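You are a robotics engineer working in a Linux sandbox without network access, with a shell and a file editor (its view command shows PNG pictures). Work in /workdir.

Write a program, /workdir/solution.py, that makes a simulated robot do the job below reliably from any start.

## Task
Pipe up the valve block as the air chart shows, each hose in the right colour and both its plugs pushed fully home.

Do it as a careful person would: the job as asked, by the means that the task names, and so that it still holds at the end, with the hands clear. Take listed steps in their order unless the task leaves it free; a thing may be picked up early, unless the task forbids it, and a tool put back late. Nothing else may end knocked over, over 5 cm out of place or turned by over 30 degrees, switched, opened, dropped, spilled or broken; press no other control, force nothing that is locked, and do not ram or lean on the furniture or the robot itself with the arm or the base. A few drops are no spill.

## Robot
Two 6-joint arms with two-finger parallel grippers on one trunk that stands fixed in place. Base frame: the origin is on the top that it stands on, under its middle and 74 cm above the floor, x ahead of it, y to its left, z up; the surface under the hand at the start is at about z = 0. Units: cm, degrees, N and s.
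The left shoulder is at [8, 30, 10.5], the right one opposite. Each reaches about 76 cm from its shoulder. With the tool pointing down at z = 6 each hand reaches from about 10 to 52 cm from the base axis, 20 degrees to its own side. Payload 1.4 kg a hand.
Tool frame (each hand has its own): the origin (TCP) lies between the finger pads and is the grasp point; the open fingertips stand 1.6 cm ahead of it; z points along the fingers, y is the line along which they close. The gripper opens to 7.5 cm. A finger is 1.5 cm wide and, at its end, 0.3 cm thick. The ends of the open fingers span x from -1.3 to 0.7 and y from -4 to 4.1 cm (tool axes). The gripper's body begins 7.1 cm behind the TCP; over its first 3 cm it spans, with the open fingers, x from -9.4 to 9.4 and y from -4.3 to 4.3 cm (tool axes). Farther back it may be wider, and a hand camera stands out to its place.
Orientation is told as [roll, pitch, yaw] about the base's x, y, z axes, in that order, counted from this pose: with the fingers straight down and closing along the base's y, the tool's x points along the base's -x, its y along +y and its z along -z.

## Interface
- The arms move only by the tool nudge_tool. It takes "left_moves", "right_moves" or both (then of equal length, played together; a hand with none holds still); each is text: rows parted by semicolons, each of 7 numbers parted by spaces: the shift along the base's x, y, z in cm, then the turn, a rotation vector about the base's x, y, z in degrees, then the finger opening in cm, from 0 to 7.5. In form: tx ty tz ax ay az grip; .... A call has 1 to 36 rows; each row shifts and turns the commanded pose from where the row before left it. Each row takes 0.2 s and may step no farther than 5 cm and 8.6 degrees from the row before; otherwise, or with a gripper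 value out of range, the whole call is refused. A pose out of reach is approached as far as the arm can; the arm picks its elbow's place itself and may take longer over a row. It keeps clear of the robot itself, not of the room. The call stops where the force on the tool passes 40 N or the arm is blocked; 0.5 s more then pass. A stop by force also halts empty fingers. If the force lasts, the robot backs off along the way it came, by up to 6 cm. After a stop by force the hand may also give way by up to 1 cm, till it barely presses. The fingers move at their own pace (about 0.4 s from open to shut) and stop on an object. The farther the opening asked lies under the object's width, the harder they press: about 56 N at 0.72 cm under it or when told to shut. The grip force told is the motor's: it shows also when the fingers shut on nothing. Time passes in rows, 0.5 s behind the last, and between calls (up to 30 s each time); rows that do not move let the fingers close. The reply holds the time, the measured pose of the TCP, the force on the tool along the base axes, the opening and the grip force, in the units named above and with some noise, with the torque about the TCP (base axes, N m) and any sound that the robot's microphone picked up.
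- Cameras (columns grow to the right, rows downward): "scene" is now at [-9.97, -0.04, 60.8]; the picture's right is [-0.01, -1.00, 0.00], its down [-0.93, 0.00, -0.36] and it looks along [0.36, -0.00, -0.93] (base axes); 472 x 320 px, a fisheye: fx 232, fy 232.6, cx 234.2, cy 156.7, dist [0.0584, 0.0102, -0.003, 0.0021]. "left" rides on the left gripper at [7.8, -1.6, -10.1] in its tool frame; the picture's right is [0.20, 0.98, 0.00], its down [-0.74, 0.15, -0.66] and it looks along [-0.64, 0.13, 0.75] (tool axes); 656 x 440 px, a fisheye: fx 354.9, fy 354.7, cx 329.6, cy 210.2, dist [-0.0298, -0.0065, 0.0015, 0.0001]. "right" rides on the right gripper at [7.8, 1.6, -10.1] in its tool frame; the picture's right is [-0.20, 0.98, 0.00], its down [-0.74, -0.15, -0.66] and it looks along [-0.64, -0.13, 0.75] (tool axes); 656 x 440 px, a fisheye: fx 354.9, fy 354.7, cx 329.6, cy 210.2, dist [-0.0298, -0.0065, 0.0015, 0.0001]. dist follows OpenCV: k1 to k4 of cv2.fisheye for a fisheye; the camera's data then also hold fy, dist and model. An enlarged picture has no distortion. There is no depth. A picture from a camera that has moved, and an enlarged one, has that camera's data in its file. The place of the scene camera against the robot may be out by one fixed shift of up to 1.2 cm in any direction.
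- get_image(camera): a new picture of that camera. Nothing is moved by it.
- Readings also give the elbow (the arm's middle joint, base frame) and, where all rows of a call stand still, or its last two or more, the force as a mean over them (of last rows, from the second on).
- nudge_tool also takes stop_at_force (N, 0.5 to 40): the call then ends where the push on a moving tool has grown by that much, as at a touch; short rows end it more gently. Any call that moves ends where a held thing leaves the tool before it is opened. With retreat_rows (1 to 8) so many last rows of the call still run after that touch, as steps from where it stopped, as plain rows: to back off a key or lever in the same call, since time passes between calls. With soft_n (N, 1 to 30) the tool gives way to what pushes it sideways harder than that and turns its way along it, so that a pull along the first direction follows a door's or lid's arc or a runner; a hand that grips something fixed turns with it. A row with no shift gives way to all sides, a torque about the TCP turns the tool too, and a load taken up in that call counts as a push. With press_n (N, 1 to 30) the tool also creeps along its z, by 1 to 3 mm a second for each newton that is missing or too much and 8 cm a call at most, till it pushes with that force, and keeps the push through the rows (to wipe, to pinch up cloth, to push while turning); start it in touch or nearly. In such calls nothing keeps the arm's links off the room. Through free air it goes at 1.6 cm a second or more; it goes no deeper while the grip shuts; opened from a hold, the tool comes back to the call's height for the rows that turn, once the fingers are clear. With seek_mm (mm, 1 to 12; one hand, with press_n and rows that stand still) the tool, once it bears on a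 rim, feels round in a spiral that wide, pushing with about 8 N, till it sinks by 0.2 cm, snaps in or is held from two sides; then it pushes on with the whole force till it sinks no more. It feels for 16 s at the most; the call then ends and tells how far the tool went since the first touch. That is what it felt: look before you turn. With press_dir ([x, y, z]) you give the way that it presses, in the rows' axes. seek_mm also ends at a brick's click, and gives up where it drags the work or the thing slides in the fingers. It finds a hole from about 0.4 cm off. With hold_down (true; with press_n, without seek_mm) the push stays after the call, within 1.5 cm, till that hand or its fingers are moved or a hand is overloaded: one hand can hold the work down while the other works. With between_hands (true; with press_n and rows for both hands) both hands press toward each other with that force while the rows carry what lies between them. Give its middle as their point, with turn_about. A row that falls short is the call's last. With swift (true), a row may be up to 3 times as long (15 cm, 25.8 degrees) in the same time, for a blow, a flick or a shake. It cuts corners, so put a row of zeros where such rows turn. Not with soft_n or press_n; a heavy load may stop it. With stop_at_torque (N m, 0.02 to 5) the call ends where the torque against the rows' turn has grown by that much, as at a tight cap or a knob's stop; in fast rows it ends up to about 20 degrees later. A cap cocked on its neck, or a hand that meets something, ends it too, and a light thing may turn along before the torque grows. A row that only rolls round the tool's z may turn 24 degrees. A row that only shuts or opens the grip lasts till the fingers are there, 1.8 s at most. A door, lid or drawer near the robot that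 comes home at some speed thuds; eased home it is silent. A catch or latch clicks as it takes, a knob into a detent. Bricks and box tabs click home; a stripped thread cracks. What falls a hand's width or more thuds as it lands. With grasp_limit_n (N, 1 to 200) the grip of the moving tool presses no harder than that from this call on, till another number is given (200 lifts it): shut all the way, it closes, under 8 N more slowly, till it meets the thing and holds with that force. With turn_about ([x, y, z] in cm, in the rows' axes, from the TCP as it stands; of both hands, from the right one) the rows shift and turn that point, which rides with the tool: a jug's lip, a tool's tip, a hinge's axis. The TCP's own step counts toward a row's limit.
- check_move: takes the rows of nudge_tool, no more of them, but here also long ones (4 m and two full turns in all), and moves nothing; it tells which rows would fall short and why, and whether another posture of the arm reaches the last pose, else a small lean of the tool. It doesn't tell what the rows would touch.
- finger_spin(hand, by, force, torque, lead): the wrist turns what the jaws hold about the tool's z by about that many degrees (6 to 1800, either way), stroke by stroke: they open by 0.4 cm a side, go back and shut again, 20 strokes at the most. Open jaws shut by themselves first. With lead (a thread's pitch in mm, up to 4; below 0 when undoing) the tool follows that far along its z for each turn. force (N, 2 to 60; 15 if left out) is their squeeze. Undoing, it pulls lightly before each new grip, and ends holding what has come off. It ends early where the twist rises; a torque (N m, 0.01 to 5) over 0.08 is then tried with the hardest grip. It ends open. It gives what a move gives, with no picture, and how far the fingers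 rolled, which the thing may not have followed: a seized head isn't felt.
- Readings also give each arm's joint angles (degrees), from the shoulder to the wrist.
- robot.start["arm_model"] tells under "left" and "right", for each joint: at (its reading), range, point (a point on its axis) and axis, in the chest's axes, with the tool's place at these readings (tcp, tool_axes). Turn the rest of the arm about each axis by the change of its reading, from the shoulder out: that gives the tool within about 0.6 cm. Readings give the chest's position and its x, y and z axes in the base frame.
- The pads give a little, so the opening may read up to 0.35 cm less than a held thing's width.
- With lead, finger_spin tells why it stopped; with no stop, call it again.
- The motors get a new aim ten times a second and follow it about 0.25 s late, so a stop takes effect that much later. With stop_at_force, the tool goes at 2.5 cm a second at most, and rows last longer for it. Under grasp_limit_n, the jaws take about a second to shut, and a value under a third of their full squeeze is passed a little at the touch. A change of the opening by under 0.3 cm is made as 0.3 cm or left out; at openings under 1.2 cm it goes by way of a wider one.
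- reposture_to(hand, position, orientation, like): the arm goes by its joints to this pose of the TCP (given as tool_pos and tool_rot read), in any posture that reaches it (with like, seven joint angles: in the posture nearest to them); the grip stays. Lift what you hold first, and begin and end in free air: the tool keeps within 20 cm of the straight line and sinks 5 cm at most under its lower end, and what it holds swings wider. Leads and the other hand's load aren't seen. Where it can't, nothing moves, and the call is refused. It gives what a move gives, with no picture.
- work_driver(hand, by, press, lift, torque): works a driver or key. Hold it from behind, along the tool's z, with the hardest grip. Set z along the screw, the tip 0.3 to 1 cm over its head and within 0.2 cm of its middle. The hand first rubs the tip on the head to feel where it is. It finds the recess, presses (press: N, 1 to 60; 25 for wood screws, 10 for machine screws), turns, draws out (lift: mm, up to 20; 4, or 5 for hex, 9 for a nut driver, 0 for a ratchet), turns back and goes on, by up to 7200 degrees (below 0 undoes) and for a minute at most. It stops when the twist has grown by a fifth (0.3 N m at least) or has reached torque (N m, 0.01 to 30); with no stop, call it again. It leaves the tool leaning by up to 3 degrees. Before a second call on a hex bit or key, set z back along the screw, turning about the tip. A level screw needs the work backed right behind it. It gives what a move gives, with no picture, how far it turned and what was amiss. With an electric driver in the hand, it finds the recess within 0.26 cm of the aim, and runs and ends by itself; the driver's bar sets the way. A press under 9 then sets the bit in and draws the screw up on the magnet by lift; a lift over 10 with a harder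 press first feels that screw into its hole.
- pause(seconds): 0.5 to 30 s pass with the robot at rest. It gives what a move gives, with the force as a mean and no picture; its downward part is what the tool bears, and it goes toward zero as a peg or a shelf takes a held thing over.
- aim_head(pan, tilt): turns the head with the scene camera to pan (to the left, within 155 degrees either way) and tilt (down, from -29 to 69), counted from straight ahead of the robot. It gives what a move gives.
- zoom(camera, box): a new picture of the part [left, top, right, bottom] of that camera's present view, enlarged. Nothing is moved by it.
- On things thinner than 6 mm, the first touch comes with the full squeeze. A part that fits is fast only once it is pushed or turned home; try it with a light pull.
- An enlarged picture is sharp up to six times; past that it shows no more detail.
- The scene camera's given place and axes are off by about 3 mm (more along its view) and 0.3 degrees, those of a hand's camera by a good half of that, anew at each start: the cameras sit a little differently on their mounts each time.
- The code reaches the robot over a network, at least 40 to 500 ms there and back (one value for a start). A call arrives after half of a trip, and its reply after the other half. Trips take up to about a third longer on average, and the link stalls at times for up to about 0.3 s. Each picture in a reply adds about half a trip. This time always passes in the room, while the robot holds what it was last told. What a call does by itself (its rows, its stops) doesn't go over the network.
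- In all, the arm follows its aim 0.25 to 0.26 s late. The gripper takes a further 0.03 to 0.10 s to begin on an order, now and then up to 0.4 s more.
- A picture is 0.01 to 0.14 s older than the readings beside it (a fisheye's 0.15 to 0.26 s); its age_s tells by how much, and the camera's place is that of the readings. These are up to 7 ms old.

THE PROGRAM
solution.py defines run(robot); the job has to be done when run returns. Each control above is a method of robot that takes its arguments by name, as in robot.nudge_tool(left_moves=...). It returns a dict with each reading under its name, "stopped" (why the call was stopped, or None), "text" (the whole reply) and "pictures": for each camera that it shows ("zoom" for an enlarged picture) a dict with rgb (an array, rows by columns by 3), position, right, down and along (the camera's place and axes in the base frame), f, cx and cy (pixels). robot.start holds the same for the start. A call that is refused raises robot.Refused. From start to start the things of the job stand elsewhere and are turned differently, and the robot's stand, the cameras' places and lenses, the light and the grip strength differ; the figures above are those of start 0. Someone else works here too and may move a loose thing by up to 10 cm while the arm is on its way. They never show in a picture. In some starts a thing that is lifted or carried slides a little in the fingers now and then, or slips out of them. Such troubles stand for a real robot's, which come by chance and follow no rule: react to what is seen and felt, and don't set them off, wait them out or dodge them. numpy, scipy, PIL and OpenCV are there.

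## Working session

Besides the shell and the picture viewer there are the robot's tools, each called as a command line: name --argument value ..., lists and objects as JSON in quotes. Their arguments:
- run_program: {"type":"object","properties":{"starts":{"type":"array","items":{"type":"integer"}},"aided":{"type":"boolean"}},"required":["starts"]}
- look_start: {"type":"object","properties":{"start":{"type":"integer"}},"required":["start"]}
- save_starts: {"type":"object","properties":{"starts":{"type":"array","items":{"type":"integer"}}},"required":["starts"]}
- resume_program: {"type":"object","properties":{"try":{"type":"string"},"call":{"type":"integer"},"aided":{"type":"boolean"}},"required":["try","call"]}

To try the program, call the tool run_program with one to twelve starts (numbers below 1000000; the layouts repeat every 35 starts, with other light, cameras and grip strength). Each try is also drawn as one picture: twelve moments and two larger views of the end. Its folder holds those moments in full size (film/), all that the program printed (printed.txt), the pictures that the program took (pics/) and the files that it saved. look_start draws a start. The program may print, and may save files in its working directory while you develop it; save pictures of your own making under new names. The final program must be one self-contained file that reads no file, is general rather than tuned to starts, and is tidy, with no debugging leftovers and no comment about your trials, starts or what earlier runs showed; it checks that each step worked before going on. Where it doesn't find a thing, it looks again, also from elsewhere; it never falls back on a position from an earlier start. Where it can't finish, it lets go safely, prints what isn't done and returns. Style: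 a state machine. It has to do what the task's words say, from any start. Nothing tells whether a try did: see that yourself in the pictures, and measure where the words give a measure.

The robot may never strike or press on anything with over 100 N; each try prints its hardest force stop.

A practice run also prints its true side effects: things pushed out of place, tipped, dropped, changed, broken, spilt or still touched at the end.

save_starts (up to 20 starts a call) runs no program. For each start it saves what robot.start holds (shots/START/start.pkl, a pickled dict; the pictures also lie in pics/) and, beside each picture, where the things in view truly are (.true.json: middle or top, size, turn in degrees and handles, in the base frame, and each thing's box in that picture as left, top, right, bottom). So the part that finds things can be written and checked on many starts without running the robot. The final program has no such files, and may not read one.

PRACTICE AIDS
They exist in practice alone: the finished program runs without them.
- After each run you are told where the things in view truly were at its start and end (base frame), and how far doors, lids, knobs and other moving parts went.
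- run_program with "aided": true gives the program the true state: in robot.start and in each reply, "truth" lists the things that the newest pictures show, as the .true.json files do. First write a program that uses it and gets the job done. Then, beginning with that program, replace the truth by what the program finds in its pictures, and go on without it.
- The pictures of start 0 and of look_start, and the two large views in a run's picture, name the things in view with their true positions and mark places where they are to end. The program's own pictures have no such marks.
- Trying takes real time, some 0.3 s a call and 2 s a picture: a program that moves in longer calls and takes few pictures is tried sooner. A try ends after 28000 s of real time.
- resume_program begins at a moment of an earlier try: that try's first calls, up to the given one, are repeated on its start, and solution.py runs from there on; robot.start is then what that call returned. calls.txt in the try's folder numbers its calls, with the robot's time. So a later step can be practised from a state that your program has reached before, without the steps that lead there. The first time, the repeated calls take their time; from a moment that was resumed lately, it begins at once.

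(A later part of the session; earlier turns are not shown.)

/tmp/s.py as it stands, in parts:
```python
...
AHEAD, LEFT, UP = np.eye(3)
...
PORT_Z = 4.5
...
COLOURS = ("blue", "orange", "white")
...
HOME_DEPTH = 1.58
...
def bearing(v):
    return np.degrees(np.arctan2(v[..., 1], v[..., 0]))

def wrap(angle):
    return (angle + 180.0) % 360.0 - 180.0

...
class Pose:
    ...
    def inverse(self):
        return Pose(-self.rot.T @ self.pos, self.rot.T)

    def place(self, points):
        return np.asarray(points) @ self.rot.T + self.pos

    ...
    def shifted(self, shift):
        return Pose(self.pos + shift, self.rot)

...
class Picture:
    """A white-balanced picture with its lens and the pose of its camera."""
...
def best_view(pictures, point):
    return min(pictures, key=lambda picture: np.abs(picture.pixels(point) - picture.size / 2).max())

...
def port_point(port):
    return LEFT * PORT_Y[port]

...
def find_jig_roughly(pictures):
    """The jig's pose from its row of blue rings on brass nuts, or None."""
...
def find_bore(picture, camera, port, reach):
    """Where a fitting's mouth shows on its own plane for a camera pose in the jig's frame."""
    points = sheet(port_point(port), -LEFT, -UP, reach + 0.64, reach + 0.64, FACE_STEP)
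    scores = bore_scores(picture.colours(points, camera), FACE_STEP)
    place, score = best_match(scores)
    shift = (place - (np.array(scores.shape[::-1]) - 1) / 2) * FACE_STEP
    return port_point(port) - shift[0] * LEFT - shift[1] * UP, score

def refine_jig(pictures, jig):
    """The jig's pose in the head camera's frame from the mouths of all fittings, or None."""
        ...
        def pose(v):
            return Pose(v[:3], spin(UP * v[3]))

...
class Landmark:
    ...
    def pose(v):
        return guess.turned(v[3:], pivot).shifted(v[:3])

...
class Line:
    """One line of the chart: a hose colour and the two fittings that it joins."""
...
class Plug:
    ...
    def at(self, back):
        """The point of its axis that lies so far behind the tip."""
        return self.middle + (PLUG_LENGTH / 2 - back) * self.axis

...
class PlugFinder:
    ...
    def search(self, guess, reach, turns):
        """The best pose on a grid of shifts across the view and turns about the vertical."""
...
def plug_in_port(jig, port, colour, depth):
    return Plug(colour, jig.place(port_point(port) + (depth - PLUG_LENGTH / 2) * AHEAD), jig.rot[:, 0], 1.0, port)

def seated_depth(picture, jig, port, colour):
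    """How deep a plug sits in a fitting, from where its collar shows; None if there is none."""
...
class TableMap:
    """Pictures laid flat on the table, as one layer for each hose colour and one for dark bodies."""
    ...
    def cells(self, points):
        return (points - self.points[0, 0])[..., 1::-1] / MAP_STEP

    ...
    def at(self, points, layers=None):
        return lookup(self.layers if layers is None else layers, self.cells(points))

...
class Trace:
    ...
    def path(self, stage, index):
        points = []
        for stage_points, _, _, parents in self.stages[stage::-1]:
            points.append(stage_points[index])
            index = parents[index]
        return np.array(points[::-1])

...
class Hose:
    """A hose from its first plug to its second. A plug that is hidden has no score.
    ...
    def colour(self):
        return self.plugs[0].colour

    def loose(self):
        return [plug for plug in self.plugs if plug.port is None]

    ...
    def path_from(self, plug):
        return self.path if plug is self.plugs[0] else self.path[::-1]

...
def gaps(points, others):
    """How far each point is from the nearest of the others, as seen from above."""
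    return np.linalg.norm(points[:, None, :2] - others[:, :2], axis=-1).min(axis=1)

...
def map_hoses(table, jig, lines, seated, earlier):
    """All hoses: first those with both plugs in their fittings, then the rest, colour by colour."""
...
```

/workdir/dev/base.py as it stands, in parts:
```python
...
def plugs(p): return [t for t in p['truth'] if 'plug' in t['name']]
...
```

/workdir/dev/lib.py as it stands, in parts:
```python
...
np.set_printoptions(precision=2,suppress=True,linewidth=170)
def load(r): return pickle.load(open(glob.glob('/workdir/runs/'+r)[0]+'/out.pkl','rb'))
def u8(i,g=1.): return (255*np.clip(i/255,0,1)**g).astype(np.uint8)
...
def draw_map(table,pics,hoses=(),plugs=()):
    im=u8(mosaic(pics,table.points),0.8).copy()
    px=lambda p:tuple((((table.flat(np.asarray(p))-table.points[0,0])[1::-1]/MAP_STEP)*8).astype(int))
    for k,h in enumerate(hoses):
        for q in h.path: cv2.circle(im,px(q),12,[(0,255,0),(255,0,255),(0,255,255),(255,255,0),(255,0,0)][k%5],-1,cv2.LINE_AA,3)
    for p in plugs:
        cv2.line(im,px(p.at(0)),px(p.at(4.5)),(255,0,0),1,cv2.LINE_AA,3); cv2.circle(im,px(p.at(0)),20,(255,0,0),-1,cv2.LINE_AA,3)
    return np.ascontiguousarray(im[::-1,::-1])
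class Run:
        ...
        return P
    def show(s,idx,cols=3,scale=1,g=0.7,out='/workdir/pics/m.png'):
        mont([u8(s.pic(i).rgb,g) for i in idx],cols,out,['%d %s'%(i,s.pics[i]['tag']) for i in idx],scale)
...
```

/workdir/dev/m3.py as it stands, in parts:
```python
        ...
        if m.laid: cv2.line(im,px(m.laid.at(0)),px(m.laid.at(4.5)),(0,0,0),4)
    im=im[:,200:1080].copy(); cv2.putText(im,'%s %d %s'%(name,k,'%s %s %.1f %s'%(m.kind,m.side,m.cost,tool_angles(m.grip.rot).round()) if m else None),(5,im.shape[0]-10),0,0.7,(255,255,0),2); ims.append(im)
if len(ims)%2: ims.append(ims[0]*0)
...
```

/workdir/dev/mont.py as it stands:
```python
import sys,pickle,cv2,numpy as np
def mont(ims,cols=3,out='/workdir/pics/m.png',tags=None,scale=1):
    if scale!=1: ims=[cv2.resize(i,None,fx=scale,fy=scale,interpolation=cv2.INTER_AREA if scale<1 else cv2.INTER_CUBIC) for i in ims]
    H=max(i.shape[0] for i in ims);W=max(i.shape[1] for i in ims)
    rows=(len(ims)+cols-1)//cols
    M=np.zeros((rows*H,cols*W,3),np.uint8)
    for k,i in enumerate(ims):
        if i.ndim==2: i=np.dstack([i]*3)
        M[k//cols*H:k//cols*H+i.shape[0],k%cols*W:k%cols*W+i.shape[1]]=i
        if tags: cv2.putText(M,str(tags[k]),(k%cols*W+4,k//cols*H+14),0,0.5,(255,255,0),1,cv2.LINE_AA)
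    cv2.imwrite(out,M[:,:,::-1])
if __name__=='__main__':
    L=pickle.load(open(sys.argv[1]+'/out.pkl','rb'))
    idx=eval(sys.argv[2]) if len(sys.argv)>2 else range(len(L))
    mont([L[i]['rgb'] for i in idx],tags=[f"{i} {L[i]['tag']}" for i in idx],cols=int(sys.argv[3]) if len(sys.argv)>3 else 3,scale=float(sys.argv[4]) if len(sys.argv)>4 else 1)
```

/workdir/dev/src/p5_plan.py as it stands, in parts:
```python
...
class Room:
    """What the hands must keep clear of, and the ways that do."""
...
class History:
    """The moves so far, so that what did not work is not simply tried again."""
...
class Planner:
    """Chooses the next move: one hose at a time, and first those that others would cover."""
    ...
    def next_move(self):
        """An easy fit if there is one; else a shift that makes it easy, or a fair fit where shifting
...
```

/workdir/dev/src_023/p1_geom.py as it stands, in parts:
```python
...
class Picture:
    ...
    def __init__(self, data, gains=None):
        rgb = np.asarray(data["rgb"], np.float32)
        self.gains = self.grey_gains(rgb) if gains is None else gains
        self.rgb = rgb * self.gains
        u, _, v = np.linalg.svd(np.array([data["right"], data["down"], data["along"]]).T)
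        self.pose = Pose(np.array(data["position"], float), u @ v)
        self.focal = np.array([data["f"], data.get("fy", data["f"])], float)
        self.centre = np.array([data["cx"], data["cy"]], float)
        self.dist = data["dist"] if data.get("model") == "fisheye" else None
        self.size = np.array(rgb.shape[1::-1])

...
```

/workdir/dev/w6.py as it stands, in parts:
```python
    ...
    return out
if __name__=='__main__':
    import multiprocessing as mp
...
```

```bash
cd /workdir/dev; cat > clean.py <<'E'
"""loads a try of the clean build from its pictures"""
from lib import *
import json,os
LINES=[Line('white',(4,9)),Line('blue',(1,2)),Line('blue',(0,3)),Line('orange',(5,8)),Line('orange',(6,7))]
class Clean:
    def __init__(s,name):
        s.dir=glob.glob('/workdir/runs/'+name)[0]; s.files={}
        for f in glob.glob(s.dir+'/pics/*.json'):
            n,kind=os.path.basename(f)[:-5].split('_'); s.files[int(n),kind]=f[:-5]
        s.calls={int(l.split()[0]):(float(l.split()[1]),l.split()[3]) for l in open(s.dir+'/calls.txt')}
        s.meta={k:json.load(open(f+'.json')) for k,f in s.files.items()}
        s.head=sorted(n for (n,kind),m in s.meta.items() if kind=='zoom' and m['position'][2]>50)
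        s.shift=np.zeros(3)
        P=[s.pic(n) for n in s.head[:6]]
        jig=refine_jig(P[3:6],find_jig_roughly(P[:3])); s.shift=(PORT_Z-jig.pos[2])*UP; s.jig=jig.shifted(s.shift)
        runs=[]
        for n in s.head:
            if runs and runs[-1][-1]==n-1: runs[-1].append(n)
            else: runs.append([n])
        s.blocks=runs
    def raw(s,n,kind):
        d=dict(s.meta[n,kind]); d['rgb']=cv2.imread(s.files[n,kind]+'.png')[...,::-1]; return d
    def pic(s,n):
        kind=next(k for m,k in s.files if m==n); d=s.raw(n,kind); g=None
        if kind=='zoom':
            cams=[(np.linalg.norm(np.subtract(s.meta[m,k]['position'],d['position']))>25,n-m,m,k) for m,k in s.files if k!='zoom' and m<n and (k=='scene')==(d['position'][2]>50)]
            _,_,m,k=min(cams); g=Picture(s.raw(m,k)).gains
        P=Picture(d,g)
        if d['position'][2]>50: P.pose=P.pose.shifted(s.shift)
        return P
    def table(s,k):
        P=[s.pic(n) for n in s.blocks[k][-3:]]; return TableMap(P,np.array([22,2,0]),23,64),P
    def seated(s,k):
        b=s.blocks[k]
        if k==0: return []
        if len(b)<6: return s.seated(k-1)
        faces=[s.pic(n) for n in b[:3]]; out=[]
        for line in LINES:
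            for port in line.ports:
                p=best_view(faces,s.jig.place(port_point(port))); d=seated_depth(p,s.jig,port,line.colour)
                if find_bore(p,s.jig.inverse()@p.pose,port,0.2)[1]<=0.73 and d is not None: out.append(plug_in_port(s.jig,port,line.colour,min(d,HOME_DEPTH)))
        return out
    def state(s,k,earlier=None):
        t,P=s.table(k); seated=s.seated(k)
        H=map_hoses(t,s.jig,LINES,seated,earlier or {c:[] for c in COLOURS})
        return Planner(Room(s.jig,t,[p.port for p in seated]),LINES,H,History()),t,P,H
    def sheet(s,ks,cols=2,x=(200,1080),overlay=True,scale=1,out='/workdir/pics/m.png'):
        ims=[]
        for k in ks:
            m=None
            if overlay:
                pl,t,P,H=s.state(k); im=draw_map(t,P,H,[p for h in H for p in h.plugs]); m=pl.next_move()
            else: t,P=s.table(k); im=draw_map(t,P)
            px=lambda p:(int(im.shape[1]-1-t.cells(p)[0]),int(im.shape[0]-1-t.cells(p)[1]))
            if m:
                cv2.circle(im,px(m.grip.pos),9,(255,255,255),2); cv2.arrowedLine(im,px(m.grip.pos),px(m.goal.pos),(255,255,255),2,tipLength=.1)
                if m.laid: cv2.line(im,px(m.laid.at(0)),px(m.laid.at(4.5)),(0,0,0),4)
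            im=im[:,x[0]:x[1]].copy(); cv2.putText(im,'k%d call %d %.0fs %s'%(k,s.blocks[k][-1],s.calls[s.blocks[k][-1]][0],'%s %s %.1f'%(m.kind,m.side,m.cost) if m else ''),(5,im.shape[0]-10),0,0.7,(255,255,0),2); ims.append(im)
        while len(ims)%cols: ims.append(ims[0]*0)
        im=np.vstack([np.hstack(ims[i:i+cols]) for i in range(0,len(ims),cols)])
        cv2.imwrite(out,cv2.resize(im,None,fx=scale,fy=scale,interpolation=cv2.INTER_AREA)[...,::-1])
if __name__=='__main__':
    c=Clean(sys.argv[1]); print([(k,b[-1],len(b),c.calls[b[-1]][0]) for k,b in enumerate(c.blocks)])
    if len(sys.argv)>2: c.sheet(*eval(sys.argv[2]))
E
python clean.py 024_start289 "range(12),3,(150,1130),False,0.66"
```

```text
Traceback (most recent call last):
  File "/workdir/dev/clean.py", line 63, in <module>
    c=Clean(sys.argv[1]); print([(k,b[-1],len(b),c.calls[b[-1]][0]) for k,b in enumerate(c.blocks)])
                                                 ~~~~~~~^^^^^^^
KeyError: 1141
```

View /workdir/pics/m.png

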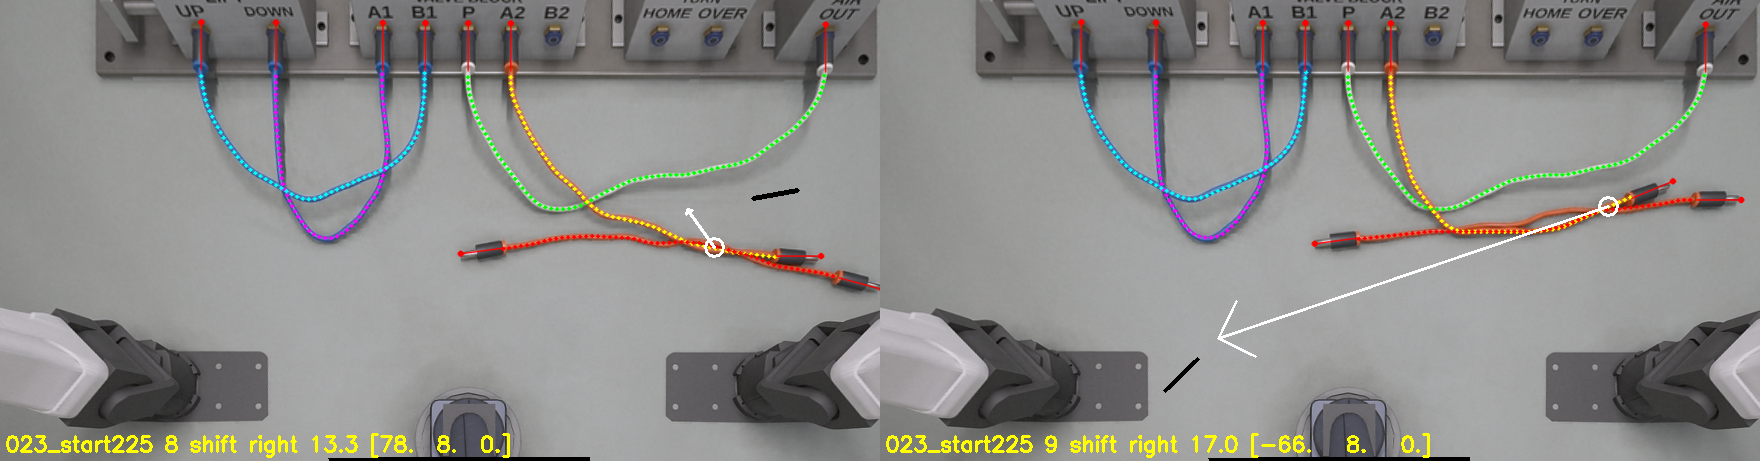

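```bash
cd /workdir/dev; tail -3 ../runs/024_start289/calls.txt; ls ../runs/024_start289/pics | sort -n | tail -4; sed -i 's/        s.meta={k:json/        s.calls=collections.defaultdict(lambda:(0,""),s.calls)\n        s.meta={k:json/' clean.py; python clean.py 024_start289 "range(12),3,(150,1130),False,0.66"
```

```text
1137 2044.6 s zoom
1138 2044.7 s zoom
1139 2044.8 s zoom
1197_zoom.json
1197_zoom.png
1198_zoom.json
1198_zoom.png
[(0, 15, 10, 22.9), (1, 67, 6, 112.5), (2, 90, 6, 170.9), (3, 113, 6, 211.2), (4, 168, 6, 295.7), (5, 247, 6, 420.5), (6, 268, 6, 453.6), (7, 319, 6, 525.7), (8, 398, 6, 664.8), (9, 418, 6, 688.6), (10, 466, 6, 816.9), (11, 487, 6, 845.0), (12, 507, 6, 877.3), (13, 554, 6, 985.7), (14, 574, 6, 1033.4), (15, 594, 6, 1083.6), (16, 614, 6, 1138.8), (17, 634, 6, 1187.6), (18, 654, 6, 1226.2), (19, 673, 6, 1251.7), (20, 693, 6, 1285.2), (21, 750, 6, 1371.9), (22, 796, 6, 1488.0), (23, 816, 6, 1537.5), (24, 836, 6, 1586.2), (25, 855, 6, 1636.6), (26, 875, 6, 1684.0), (27, 894, 6, 1734.7), (28, 914, 6, 1776.4), (29, 933, 6, 1814.5), (30, 953, 6, 1865.4), (31, 966, 6, 1884.1), (32, 984, 6, 1896.2), (33, 1001, 6, 1908.2), (34, 1020, 6, 1920.5), (35, 1027, 3, 1924.6), (36, 1033, 3, 1928.6), (37, 1039, 3, 1932.8), (38, 1045, 3, 1936.7), (39, 1051, 3, 1940.8), (40, 1057, 3, 1944.7), (41, 1063, 3, 1948.9), (42, 1069, 3, 1953.0), (43, 1075, 3, 1957.1), (44, 1081, 3, 1961.0), (45, 1087, 3, 1965.2), (46, 1093, 3, 1969.2), (47, 1099, 3, 1973.1), (48, 1105, 3, 1977.2), (49, 1111, 3, 1995.1), (50, 1117, 3, 2013.8), (51, 1123, 3, 2016.6), (52, 1129, 3, 2030.2), (53, 1135, 3, 2044.0), (54, 1141, 3, 0), (55, 1147, 3, 0), (56, 1153, 3, 0), (57, 1159, 3, 0), (58, 1165, 3, 0), (59, 1185, 6, 0), (60, 1198, 6, 0)]
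```

View /workdir/pics/m.png

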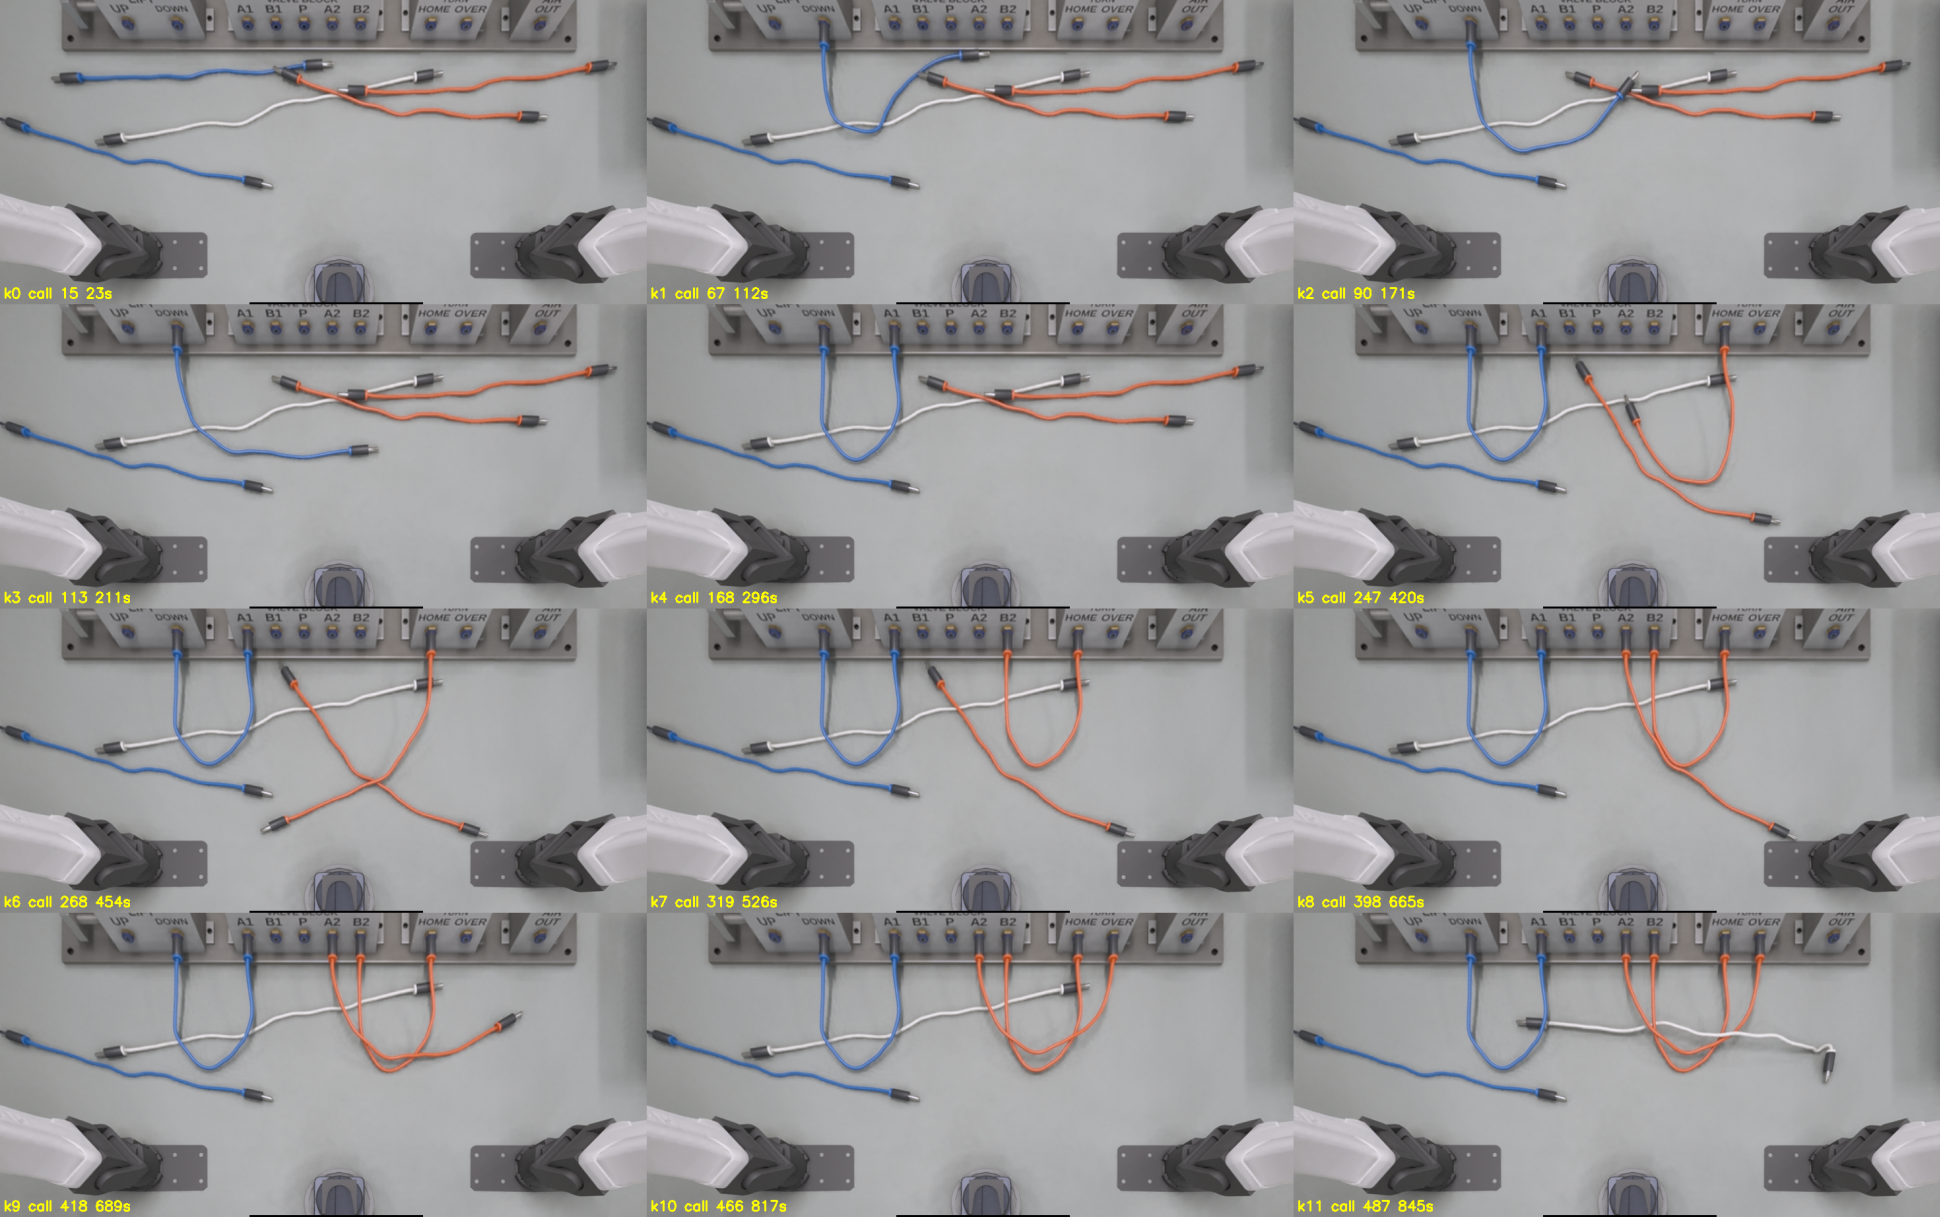

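```bash
cd /workdir/dev; python clean.py 024_start289 "range(12,33),4,(330,1130),False,0.6" >/dev/null
```

```text
(no output)
```

View /workdir/pics/m.png

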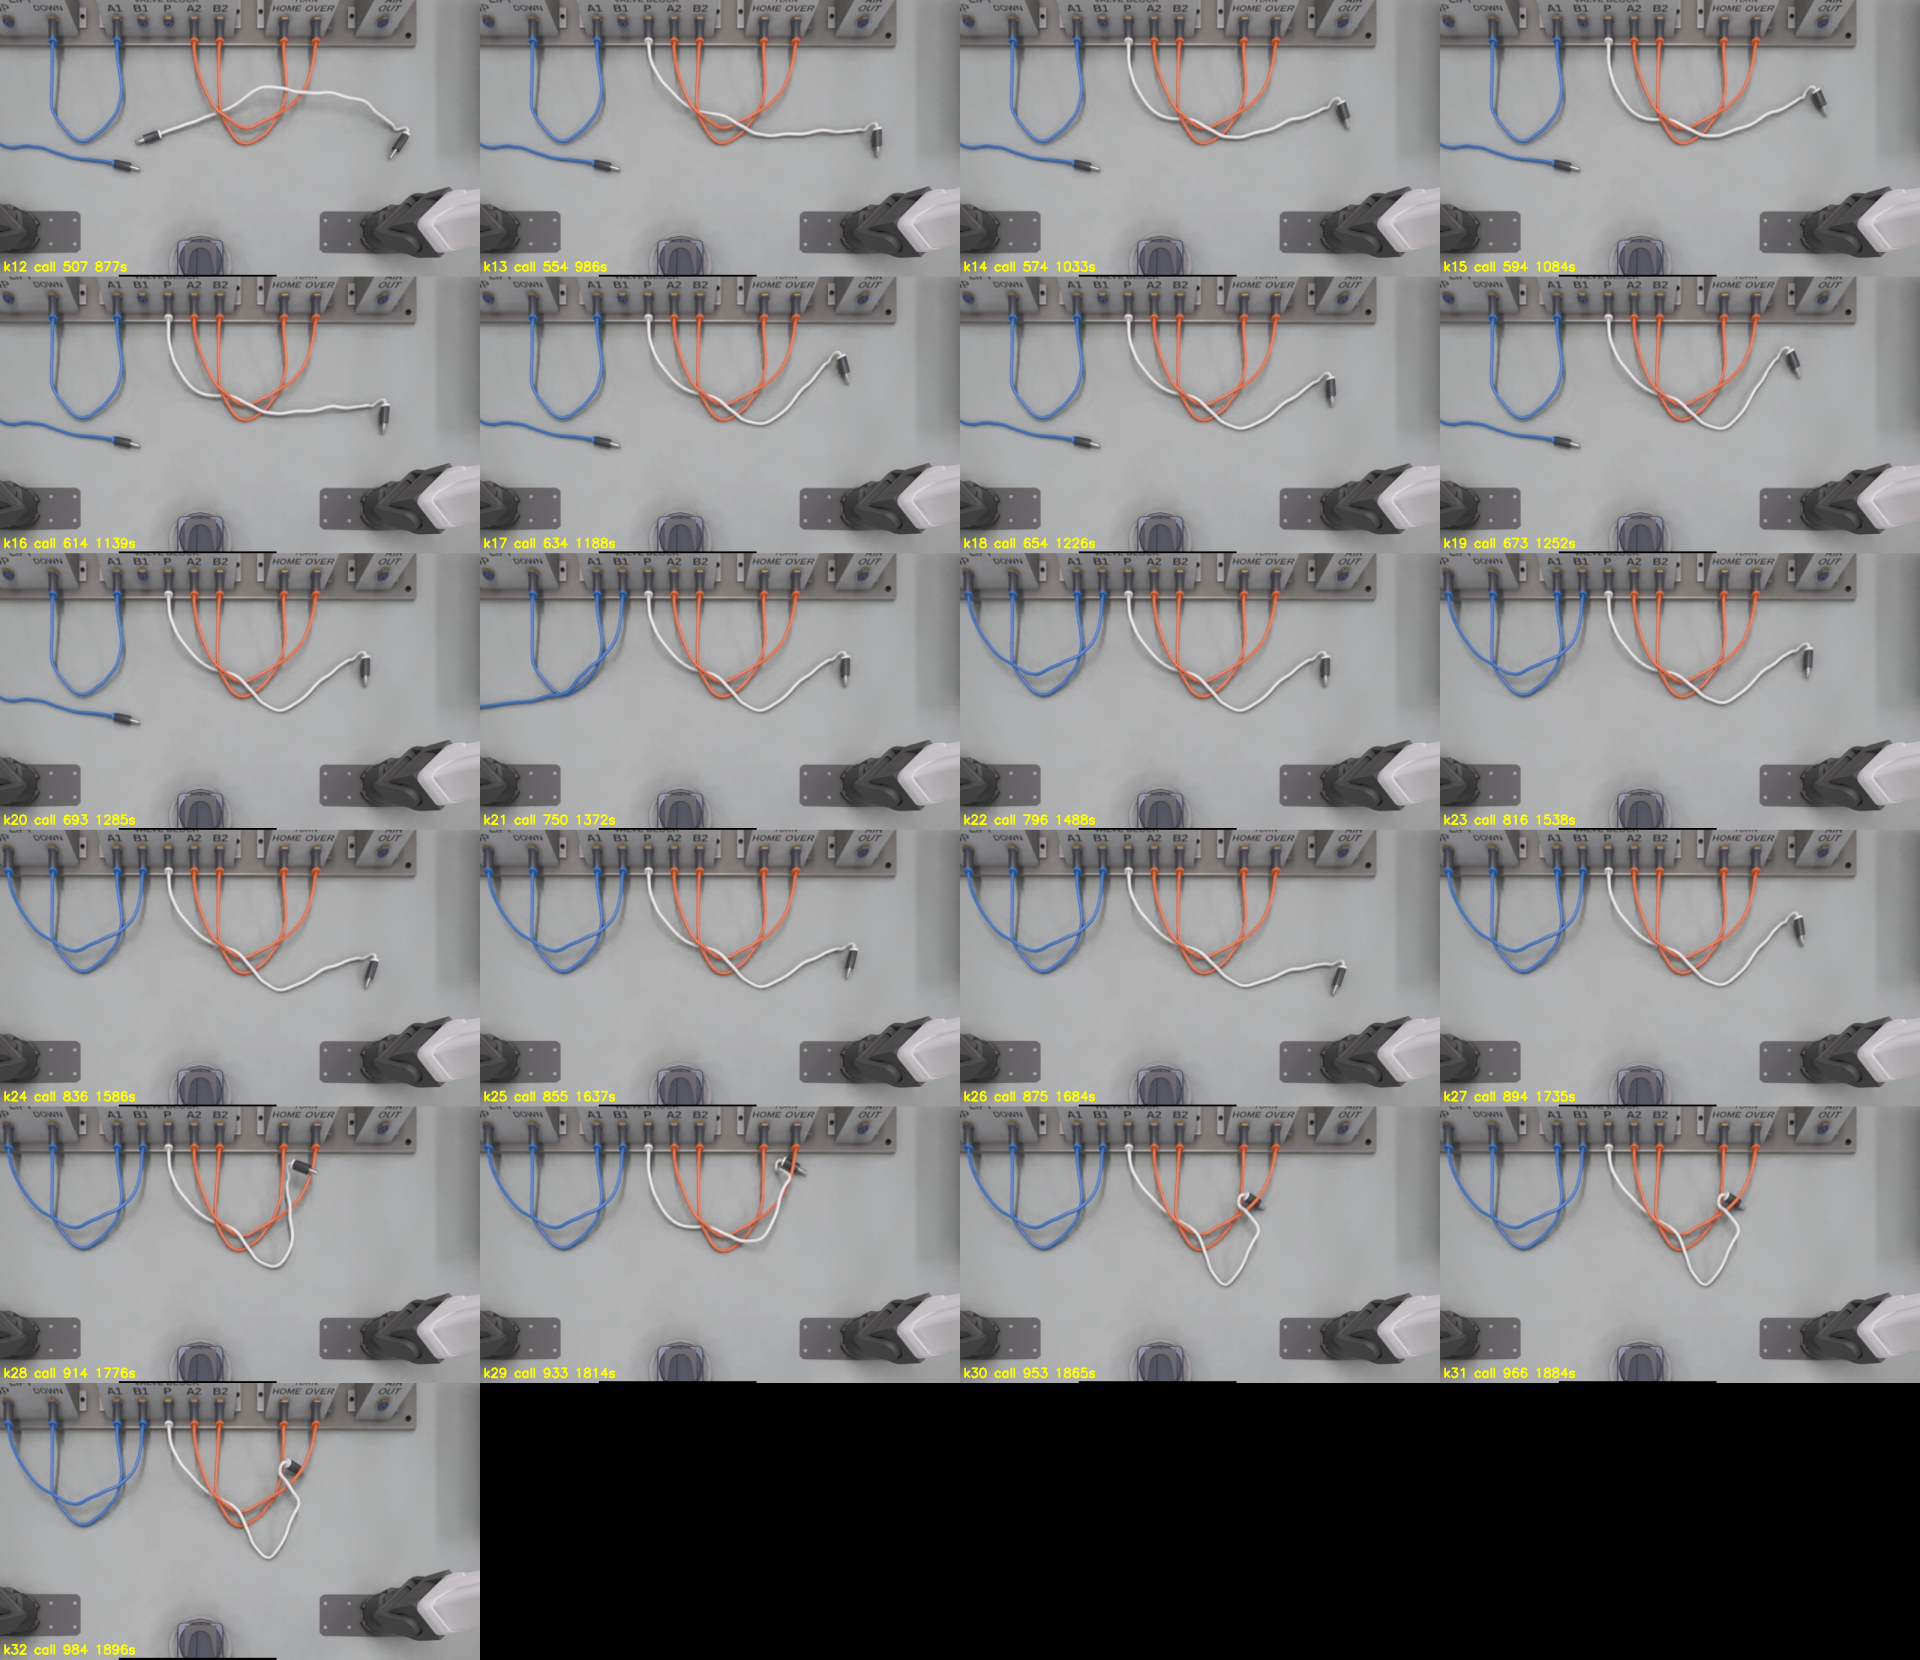

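```bash
cd /workdir/dev; python clean.py 024_start289 "[4,10,11,13,17,24],2,(280,1130),True,1" >/dev/null; sed -n '440,470p' ../runs/024_start289/calls.txt | tr '\n' ';'; ls ../runs/024_start289/pics | grep png | awk -F_ '$1>460 && $1<512' | tr '\n' ' '
```

```text
440 753.4 s zoom;441 753.5 s zoom;442 753.6 s zoom;443 754.1 s zoom;444 754.2 s zoom;445 754.4 s zoom;446 766.0 s nudge_tool;447 769.2 s nudge_tool;448 769.3 s get_image;449 770.8 s nudge_tool;450 773.5 s nudge_tool;451 774.6 s nudge_tool;452 775.9 s nudge_tool;453 777.1 s nudge_tool;454 786.1 s nudge_tool;455 788.1 s nudge_tool;456 789.3 s nudge_tool;457 797.1 s nudge_tool;458 801.3 s nudge_tool;459 801.4 s zoom;460 801.5 s zoom;461 801.7 s zoom;462 802.1 s zoom;463 802.3 s zoom;464 802.4 s zoom;465 812.9 s nudge_tool;466 816.9 s nudge_tool;467 816.9 s get_image;468 817.1 s zoom;469 819.4 s nudge_tool;470 819.4 s zoom;461_zoom.png 462_zoom.png 463_zoom.png 464_zoom.png 465_zoom.png 466_zoom.png 470_right.png 482_zoom.png 483_zoom.png 484_zoom.png 485_zoom.png 486_zoom.png 487_zoom.png 490_left.png 502_zoom.png 503_zoom.png 504_zoom.png 505_zoom.png 506_zoom.png 507_zoom.png 510_right.png 511_zoom.png 
```

View /workdir/pics/m.png

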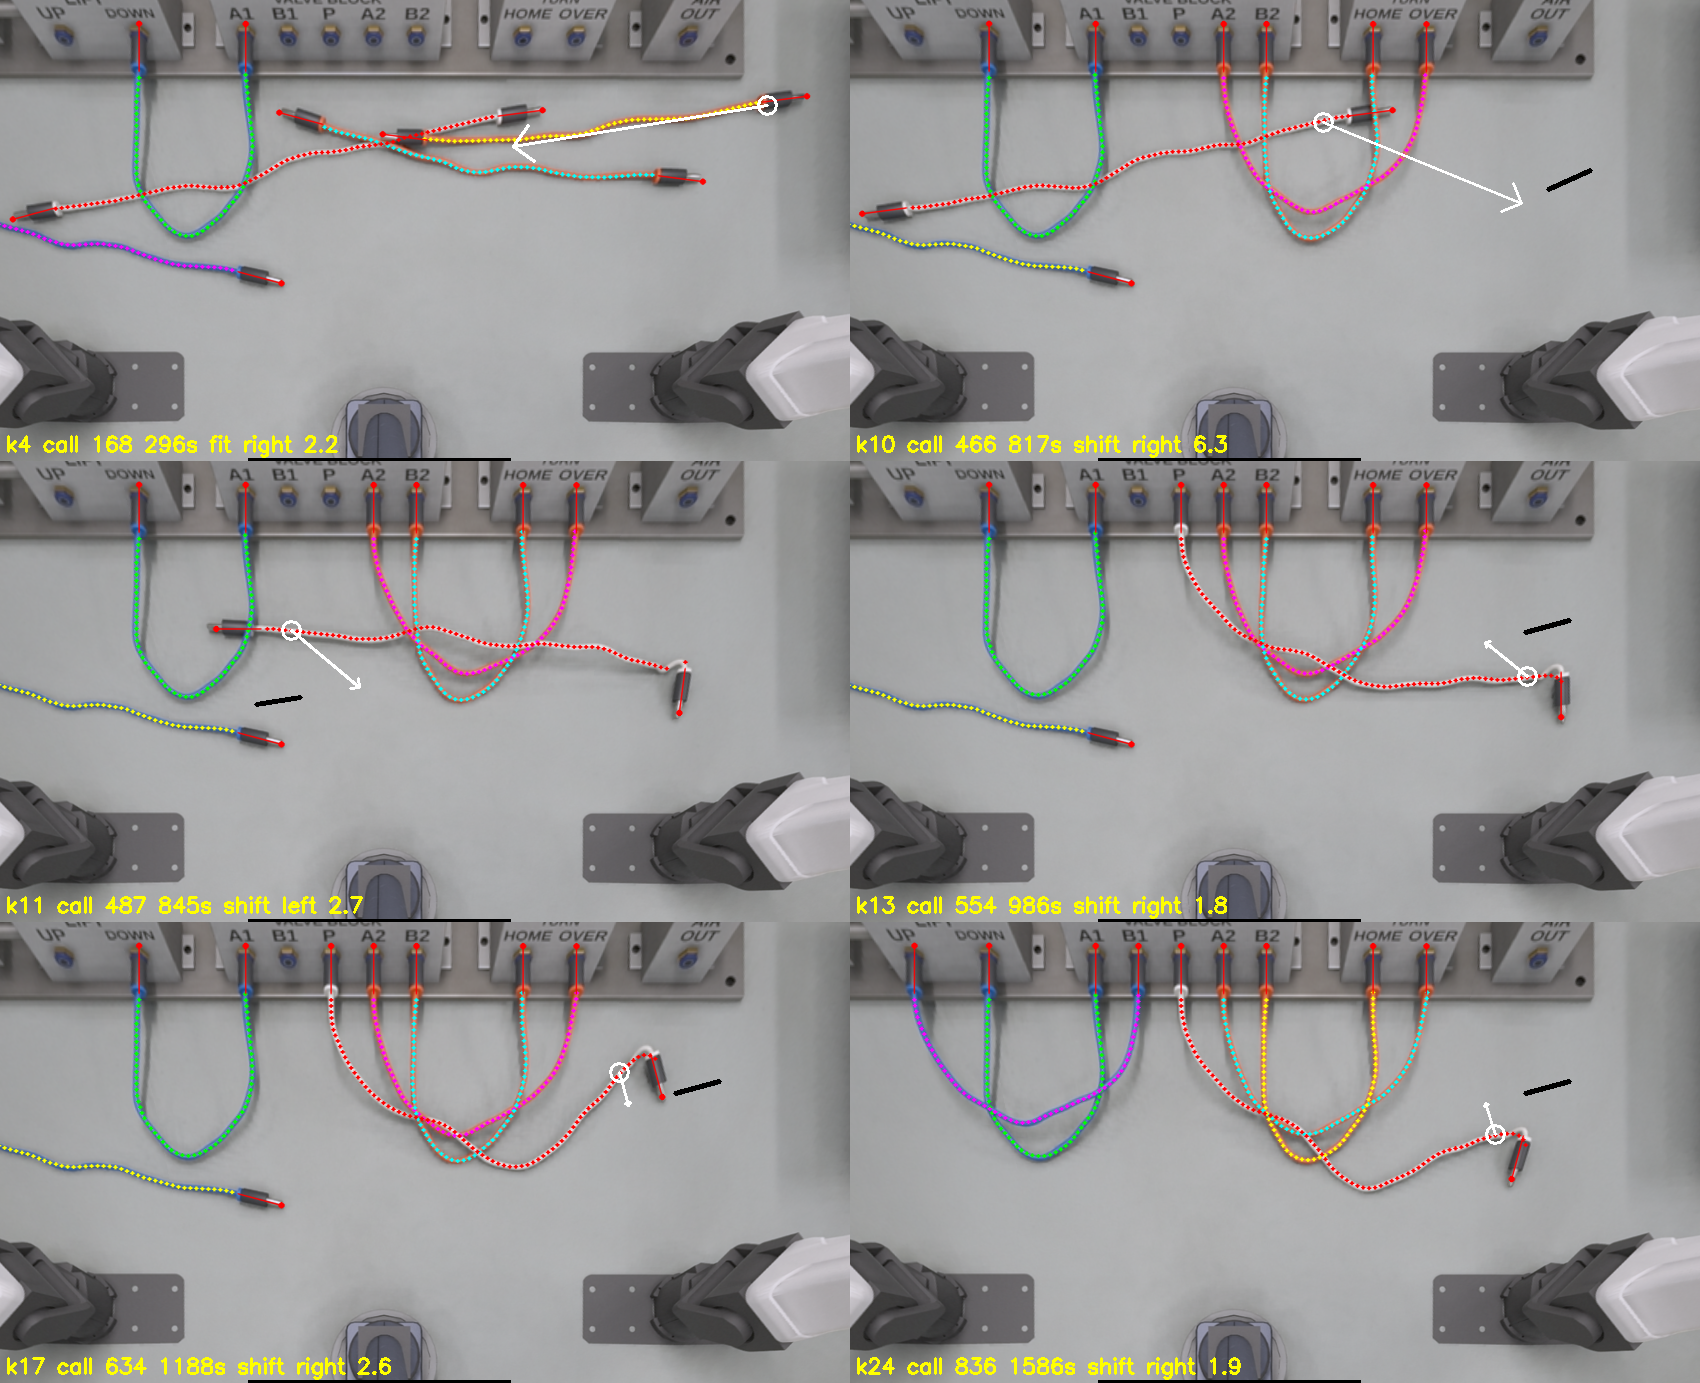

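```bash
cd /workdir/dev; cat > k1.py <<'E'
"""kinks behind loose plugs in logged surveys; shifts of plugs lying under fitted hoses"""
from lib import *
import re
rows=[]
for d in sorted(g for n in sys.argv[1].split(',') for g in glob.glob('/workdir/runs/'+n)):
    try: S=pickle.load(open(d+'/rec.pkl','rb'))['surveys']
    except Exception: continue
    k=-1; moves={}
    for l in open(d+'/log.txt'):
        if 'STATE survey' in l: k+=1
        m=re.search(r'MOVE (\w+) (\S+) (\w+) (\w+) \[(.*?)\].* grip \[(.*?)\]',l)
        if m: moves[k]=(m[1],m[4],np.array(m[5].split(),float),np.array(m[6].split(),float))
    def kinks(v):
        out=[]
        for h in v['hoses']:
            H=Hose([Plug(*p) for p in h['plugs']],h['path'])
            for p in H.loose():
                path=H.path_from(p)
                if p.score and len(path)>14: out.append((p,wrap(bearing(p.axis)-bearing(path[4]-path[10]))))
        return out
    for k,v in enumerate(S):
        K=kinks(v); rows+=[abs(a) for p,a in K]
        big=[(p.colour[0],p.middle[:2].round(),round(a)) for p,a in K if abs(a)>45]
        if big: print(d[14:],k,big,moves.get(k-1,('',''))[:2])
        if k in moves and moves[k][0]=='shift' and k+1<len(S):
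            Hs=[Hose([Plug(*p) for p in h['plugs']],h['path']) for h in v['hoses']]
            p=min((p for H in Hs for p in H.loose()),key=lambda p:np.linalg.norm(p.middle-moves[k][2]))
            hang=[q for H in Hs if p not in H.plugs[:0] and not any(p is x for x in H.plugs) for q in H.path if q[2]>2.0]
            if hang:
                g=gaps(np.linspace(p.at(0),moves[k][3],8),np.array(hang)).min()
                if g<0.8: print('   PINNED',d[14:],k,p.colour,p.middle[:2],'back %.1f'%np.linalg.norm(p.at(4.5)[:2]-moves[k][3][:2]),[round(a) for q,a in kinks(S[k+1]) if q.colour==p.colour])
print(np.percentile(rows,[50,90,95,99]),len(rows))
E
python k1.py '016_*,017_*,018_*,019_*,020_*,021_*,022_*,023_*' | cut -c1-170 | tail -70
```

```text
   PINNED 019_start86 3 blue [33.24 -2.93] back 5.0 [-7, 1, -9]
019_start86 17 [('w', array([17., 41.]), 173)] ('shift', 'white')
019_start86 18 [('w', array([17., 46.]), 175)] ('shift', 'white')
   PINNED 020_start105 5 orange [27.04 12.86] back 8.5 [3]
   PINNED 020_start105 10 white [29.06 29.33] back 8.5 [4, 14]
   PINNED 020_start105 12 white [ 29.79 -10.91] back 7.6 [-10]
   PINNED 020_start105 13 white [32.39 -9.91] back 22.3 [-10]
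   PINNED 020_start105 14 white [32.39 -9.91] back 17.3 [-10]
   PINNED 020_start105 15 white [32.39 -9.91] back 20.4 [-10]
   PINNED 020_start105 16 white [32.39 -9.91] back 17.4 [-10]
   PINNED 020_start105 17 white [32.39 -9.91] back 20.4 [-10]
   PINNED 020_start105 18 white [32.39 -9.91] back 17.3 [-10]
   PINNED 020_start105 21 white [32.12 -9.68] back 19.3 [-4]
   PINNED 020_start105 22 white [32.66 -9.93] back 19.8 [-15]
   PINNED 020_start105 23 white [32.39 -9.31] back 23.1 [-13]
   PINNED 020_start105 25 white [32.59 -8.71] back 23.0 []
   PINNED 020_start109 12 blue [28.13 -7.64] back 4.9 [9]
020_start113 11 [('b', array([24., -8.]), 76)] ('shift', 'blue')
   PINNED 020_start114 13 white [ 34.33 -19.74] back 9.8 [-6]
   PINNED 020_start124 6 orange [33.68  2.88] back 3.4 [3, 3, -2]
   PINNED 021_start149 8 orange [27.73  8.24] back 2.5 [-7, -11, -1]
   PINNED 021_start149 10 white [ 33.27 -14.15] back 4.7 [2, 2]
   PINNED 021_start149 11 white [ 33.94 -13.93] back 14.1 [4, 21]
   PINNED 021_start149 12 white [ 33.33 -12.76] back 5.2 [5, 9]
   PINNED 021_start154 6 white [ 29.2  -24.55] back 18.0 [-12]
   PINNED 021_start154 10 white [28.19 -0.79] back 4.7 [82]
021_start154 11 [('w', array([ 34., -16.]), 82)] ('shift', 'white')
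021_start154 12 [('w', array([ 33., -16.]), 69)] ('fit', 'white')
021_start154 13 [('w', array([ 34., -17.]), 75)] ('shift', 'white')
   PINNED 021_start154 14 blue [26.53  2.85] back 5.9 [2]
021_start154 15 [('w', array([ 32., -10.]), 59)] ('shift', 'blue')
021_start154 16 [('w', array([ 32., -10.]), 57)] ('fit', 'blue')
   PINNED 021_start154 16 white [ 32.15 -10.4 ] back 15.5 [65]
021_start154 17 [('w', array([25., -3.]), 65)] ('shift', 'white')
021_start154 18 [('w', array([20.,  3.]), 53)] ('shift', 'white')
021_start154 19 [('w', array([ 30., -15.]), 69)] ('shift', 'white')
   PINNED 021_start76 12 blue [30.66  2.87] back 7.1 [1, -14]
   PINNED 021_start76 13 blue [30.86  2.87] back 7.6 [1, -13]
   PINNED 022_start184 9 white [ 33.47 -12.75] back 4.7 [0, -5]
   PINNED 022_start184 10 white [ 34.14 -12.53] back 5.4 [6, -6]
   PINNED 022_start184 11 white [ 34.14 -12.53] back 2.3 [0, -92]
022_start184 12 [('w', array([ 22., -31.]), -92)] ('shift', 'white')
   PINNED 022_start184 12 white [26.8  13.35] back 3.0 [0, -92]
022_start184 13 [('w', array([ 22., -31.]), -92)] ('shift', 'white')
022_start184 14 [('w', array([ 22., -31.]), -102)] ('fit', 'white')
022_start184 15 [('w', array([ 28., -32.]), -69)] ('shift', 'white')
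   PINNED 022_start185 6 orange [27.67  4.75] back 4.8 [-5, -4]
   PINNED 022_start189 12 blue [28.19  0.29] back 4.9 [-1, -10]
   PINNED 022_start189 13 blue [27.53 -0.88] back 6.1 [31, -1]
022_start189 25 [('b', array([36., 29.]), -54)] ('shift', 'blue')
   PINNED 022_start189 25 blue [36.01 28.61] back 5.9 [108]
022_start189 26 [('b', array([28., 12.]), 108)] ('shift', 'blue')
   PINNED 023_start213 3 blue [26.88 -7.88] back 3.4 [-4, -9, 7]
   PINNED 023_start219 12 white [26.6  10.95] back 2.8 [1]
   PINNED 023_start225 11 orange [33.73  4.84] back 3.8 [-32, -17]
   PINNED 023_start225 14 orange [ 33.6  -25.95] back 5.5 [46]
023_start225 15 [('o', array([ 35., -24.]), 46)] ('shift', 'orange')
   PINNED 023_start225 15 orange [ 34.75 -23.6 ] back 5.5 [53]
023_start225 16 [('o', array([ 36., -22.]), 53)] ('shift', 'orange')
023_start225 17 [('o', array([ 36., -22.]), 54)] ('push', 'orange')
   PINNED 023_start225 17 orange [ 35.53 -22.26] back 3.0 [46]
023_start225 18 [('o', array([ 36., -24.]), 46)] ('shift', 'orange')
023_start225 19 [('o', array([ 34., -30.]), 54)] ('shift', 'orange')
   PINNED 023_start225 19 orange [ 34.15 -29.73] back 2.9 [59]
023_start225 20 [('o', array([ 34., -31.]), 59)] ('shift', 'orange')
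023_start225 21 [('o', array([ 32., -32.]), 54)] ('shift', 'orange')
023_start225 22 [('o', array([ 32., -32.]), 54)] ('push', 'white')
   PINNED 023_start225 22 orange [ 31.95 -32.47] back 6.1 [-52]
023_start225 23 [('o', array([20.,  5.]), -52)] ('shift', 'orange')
[ 4.5  10.5  12.   22.05] 7508
```

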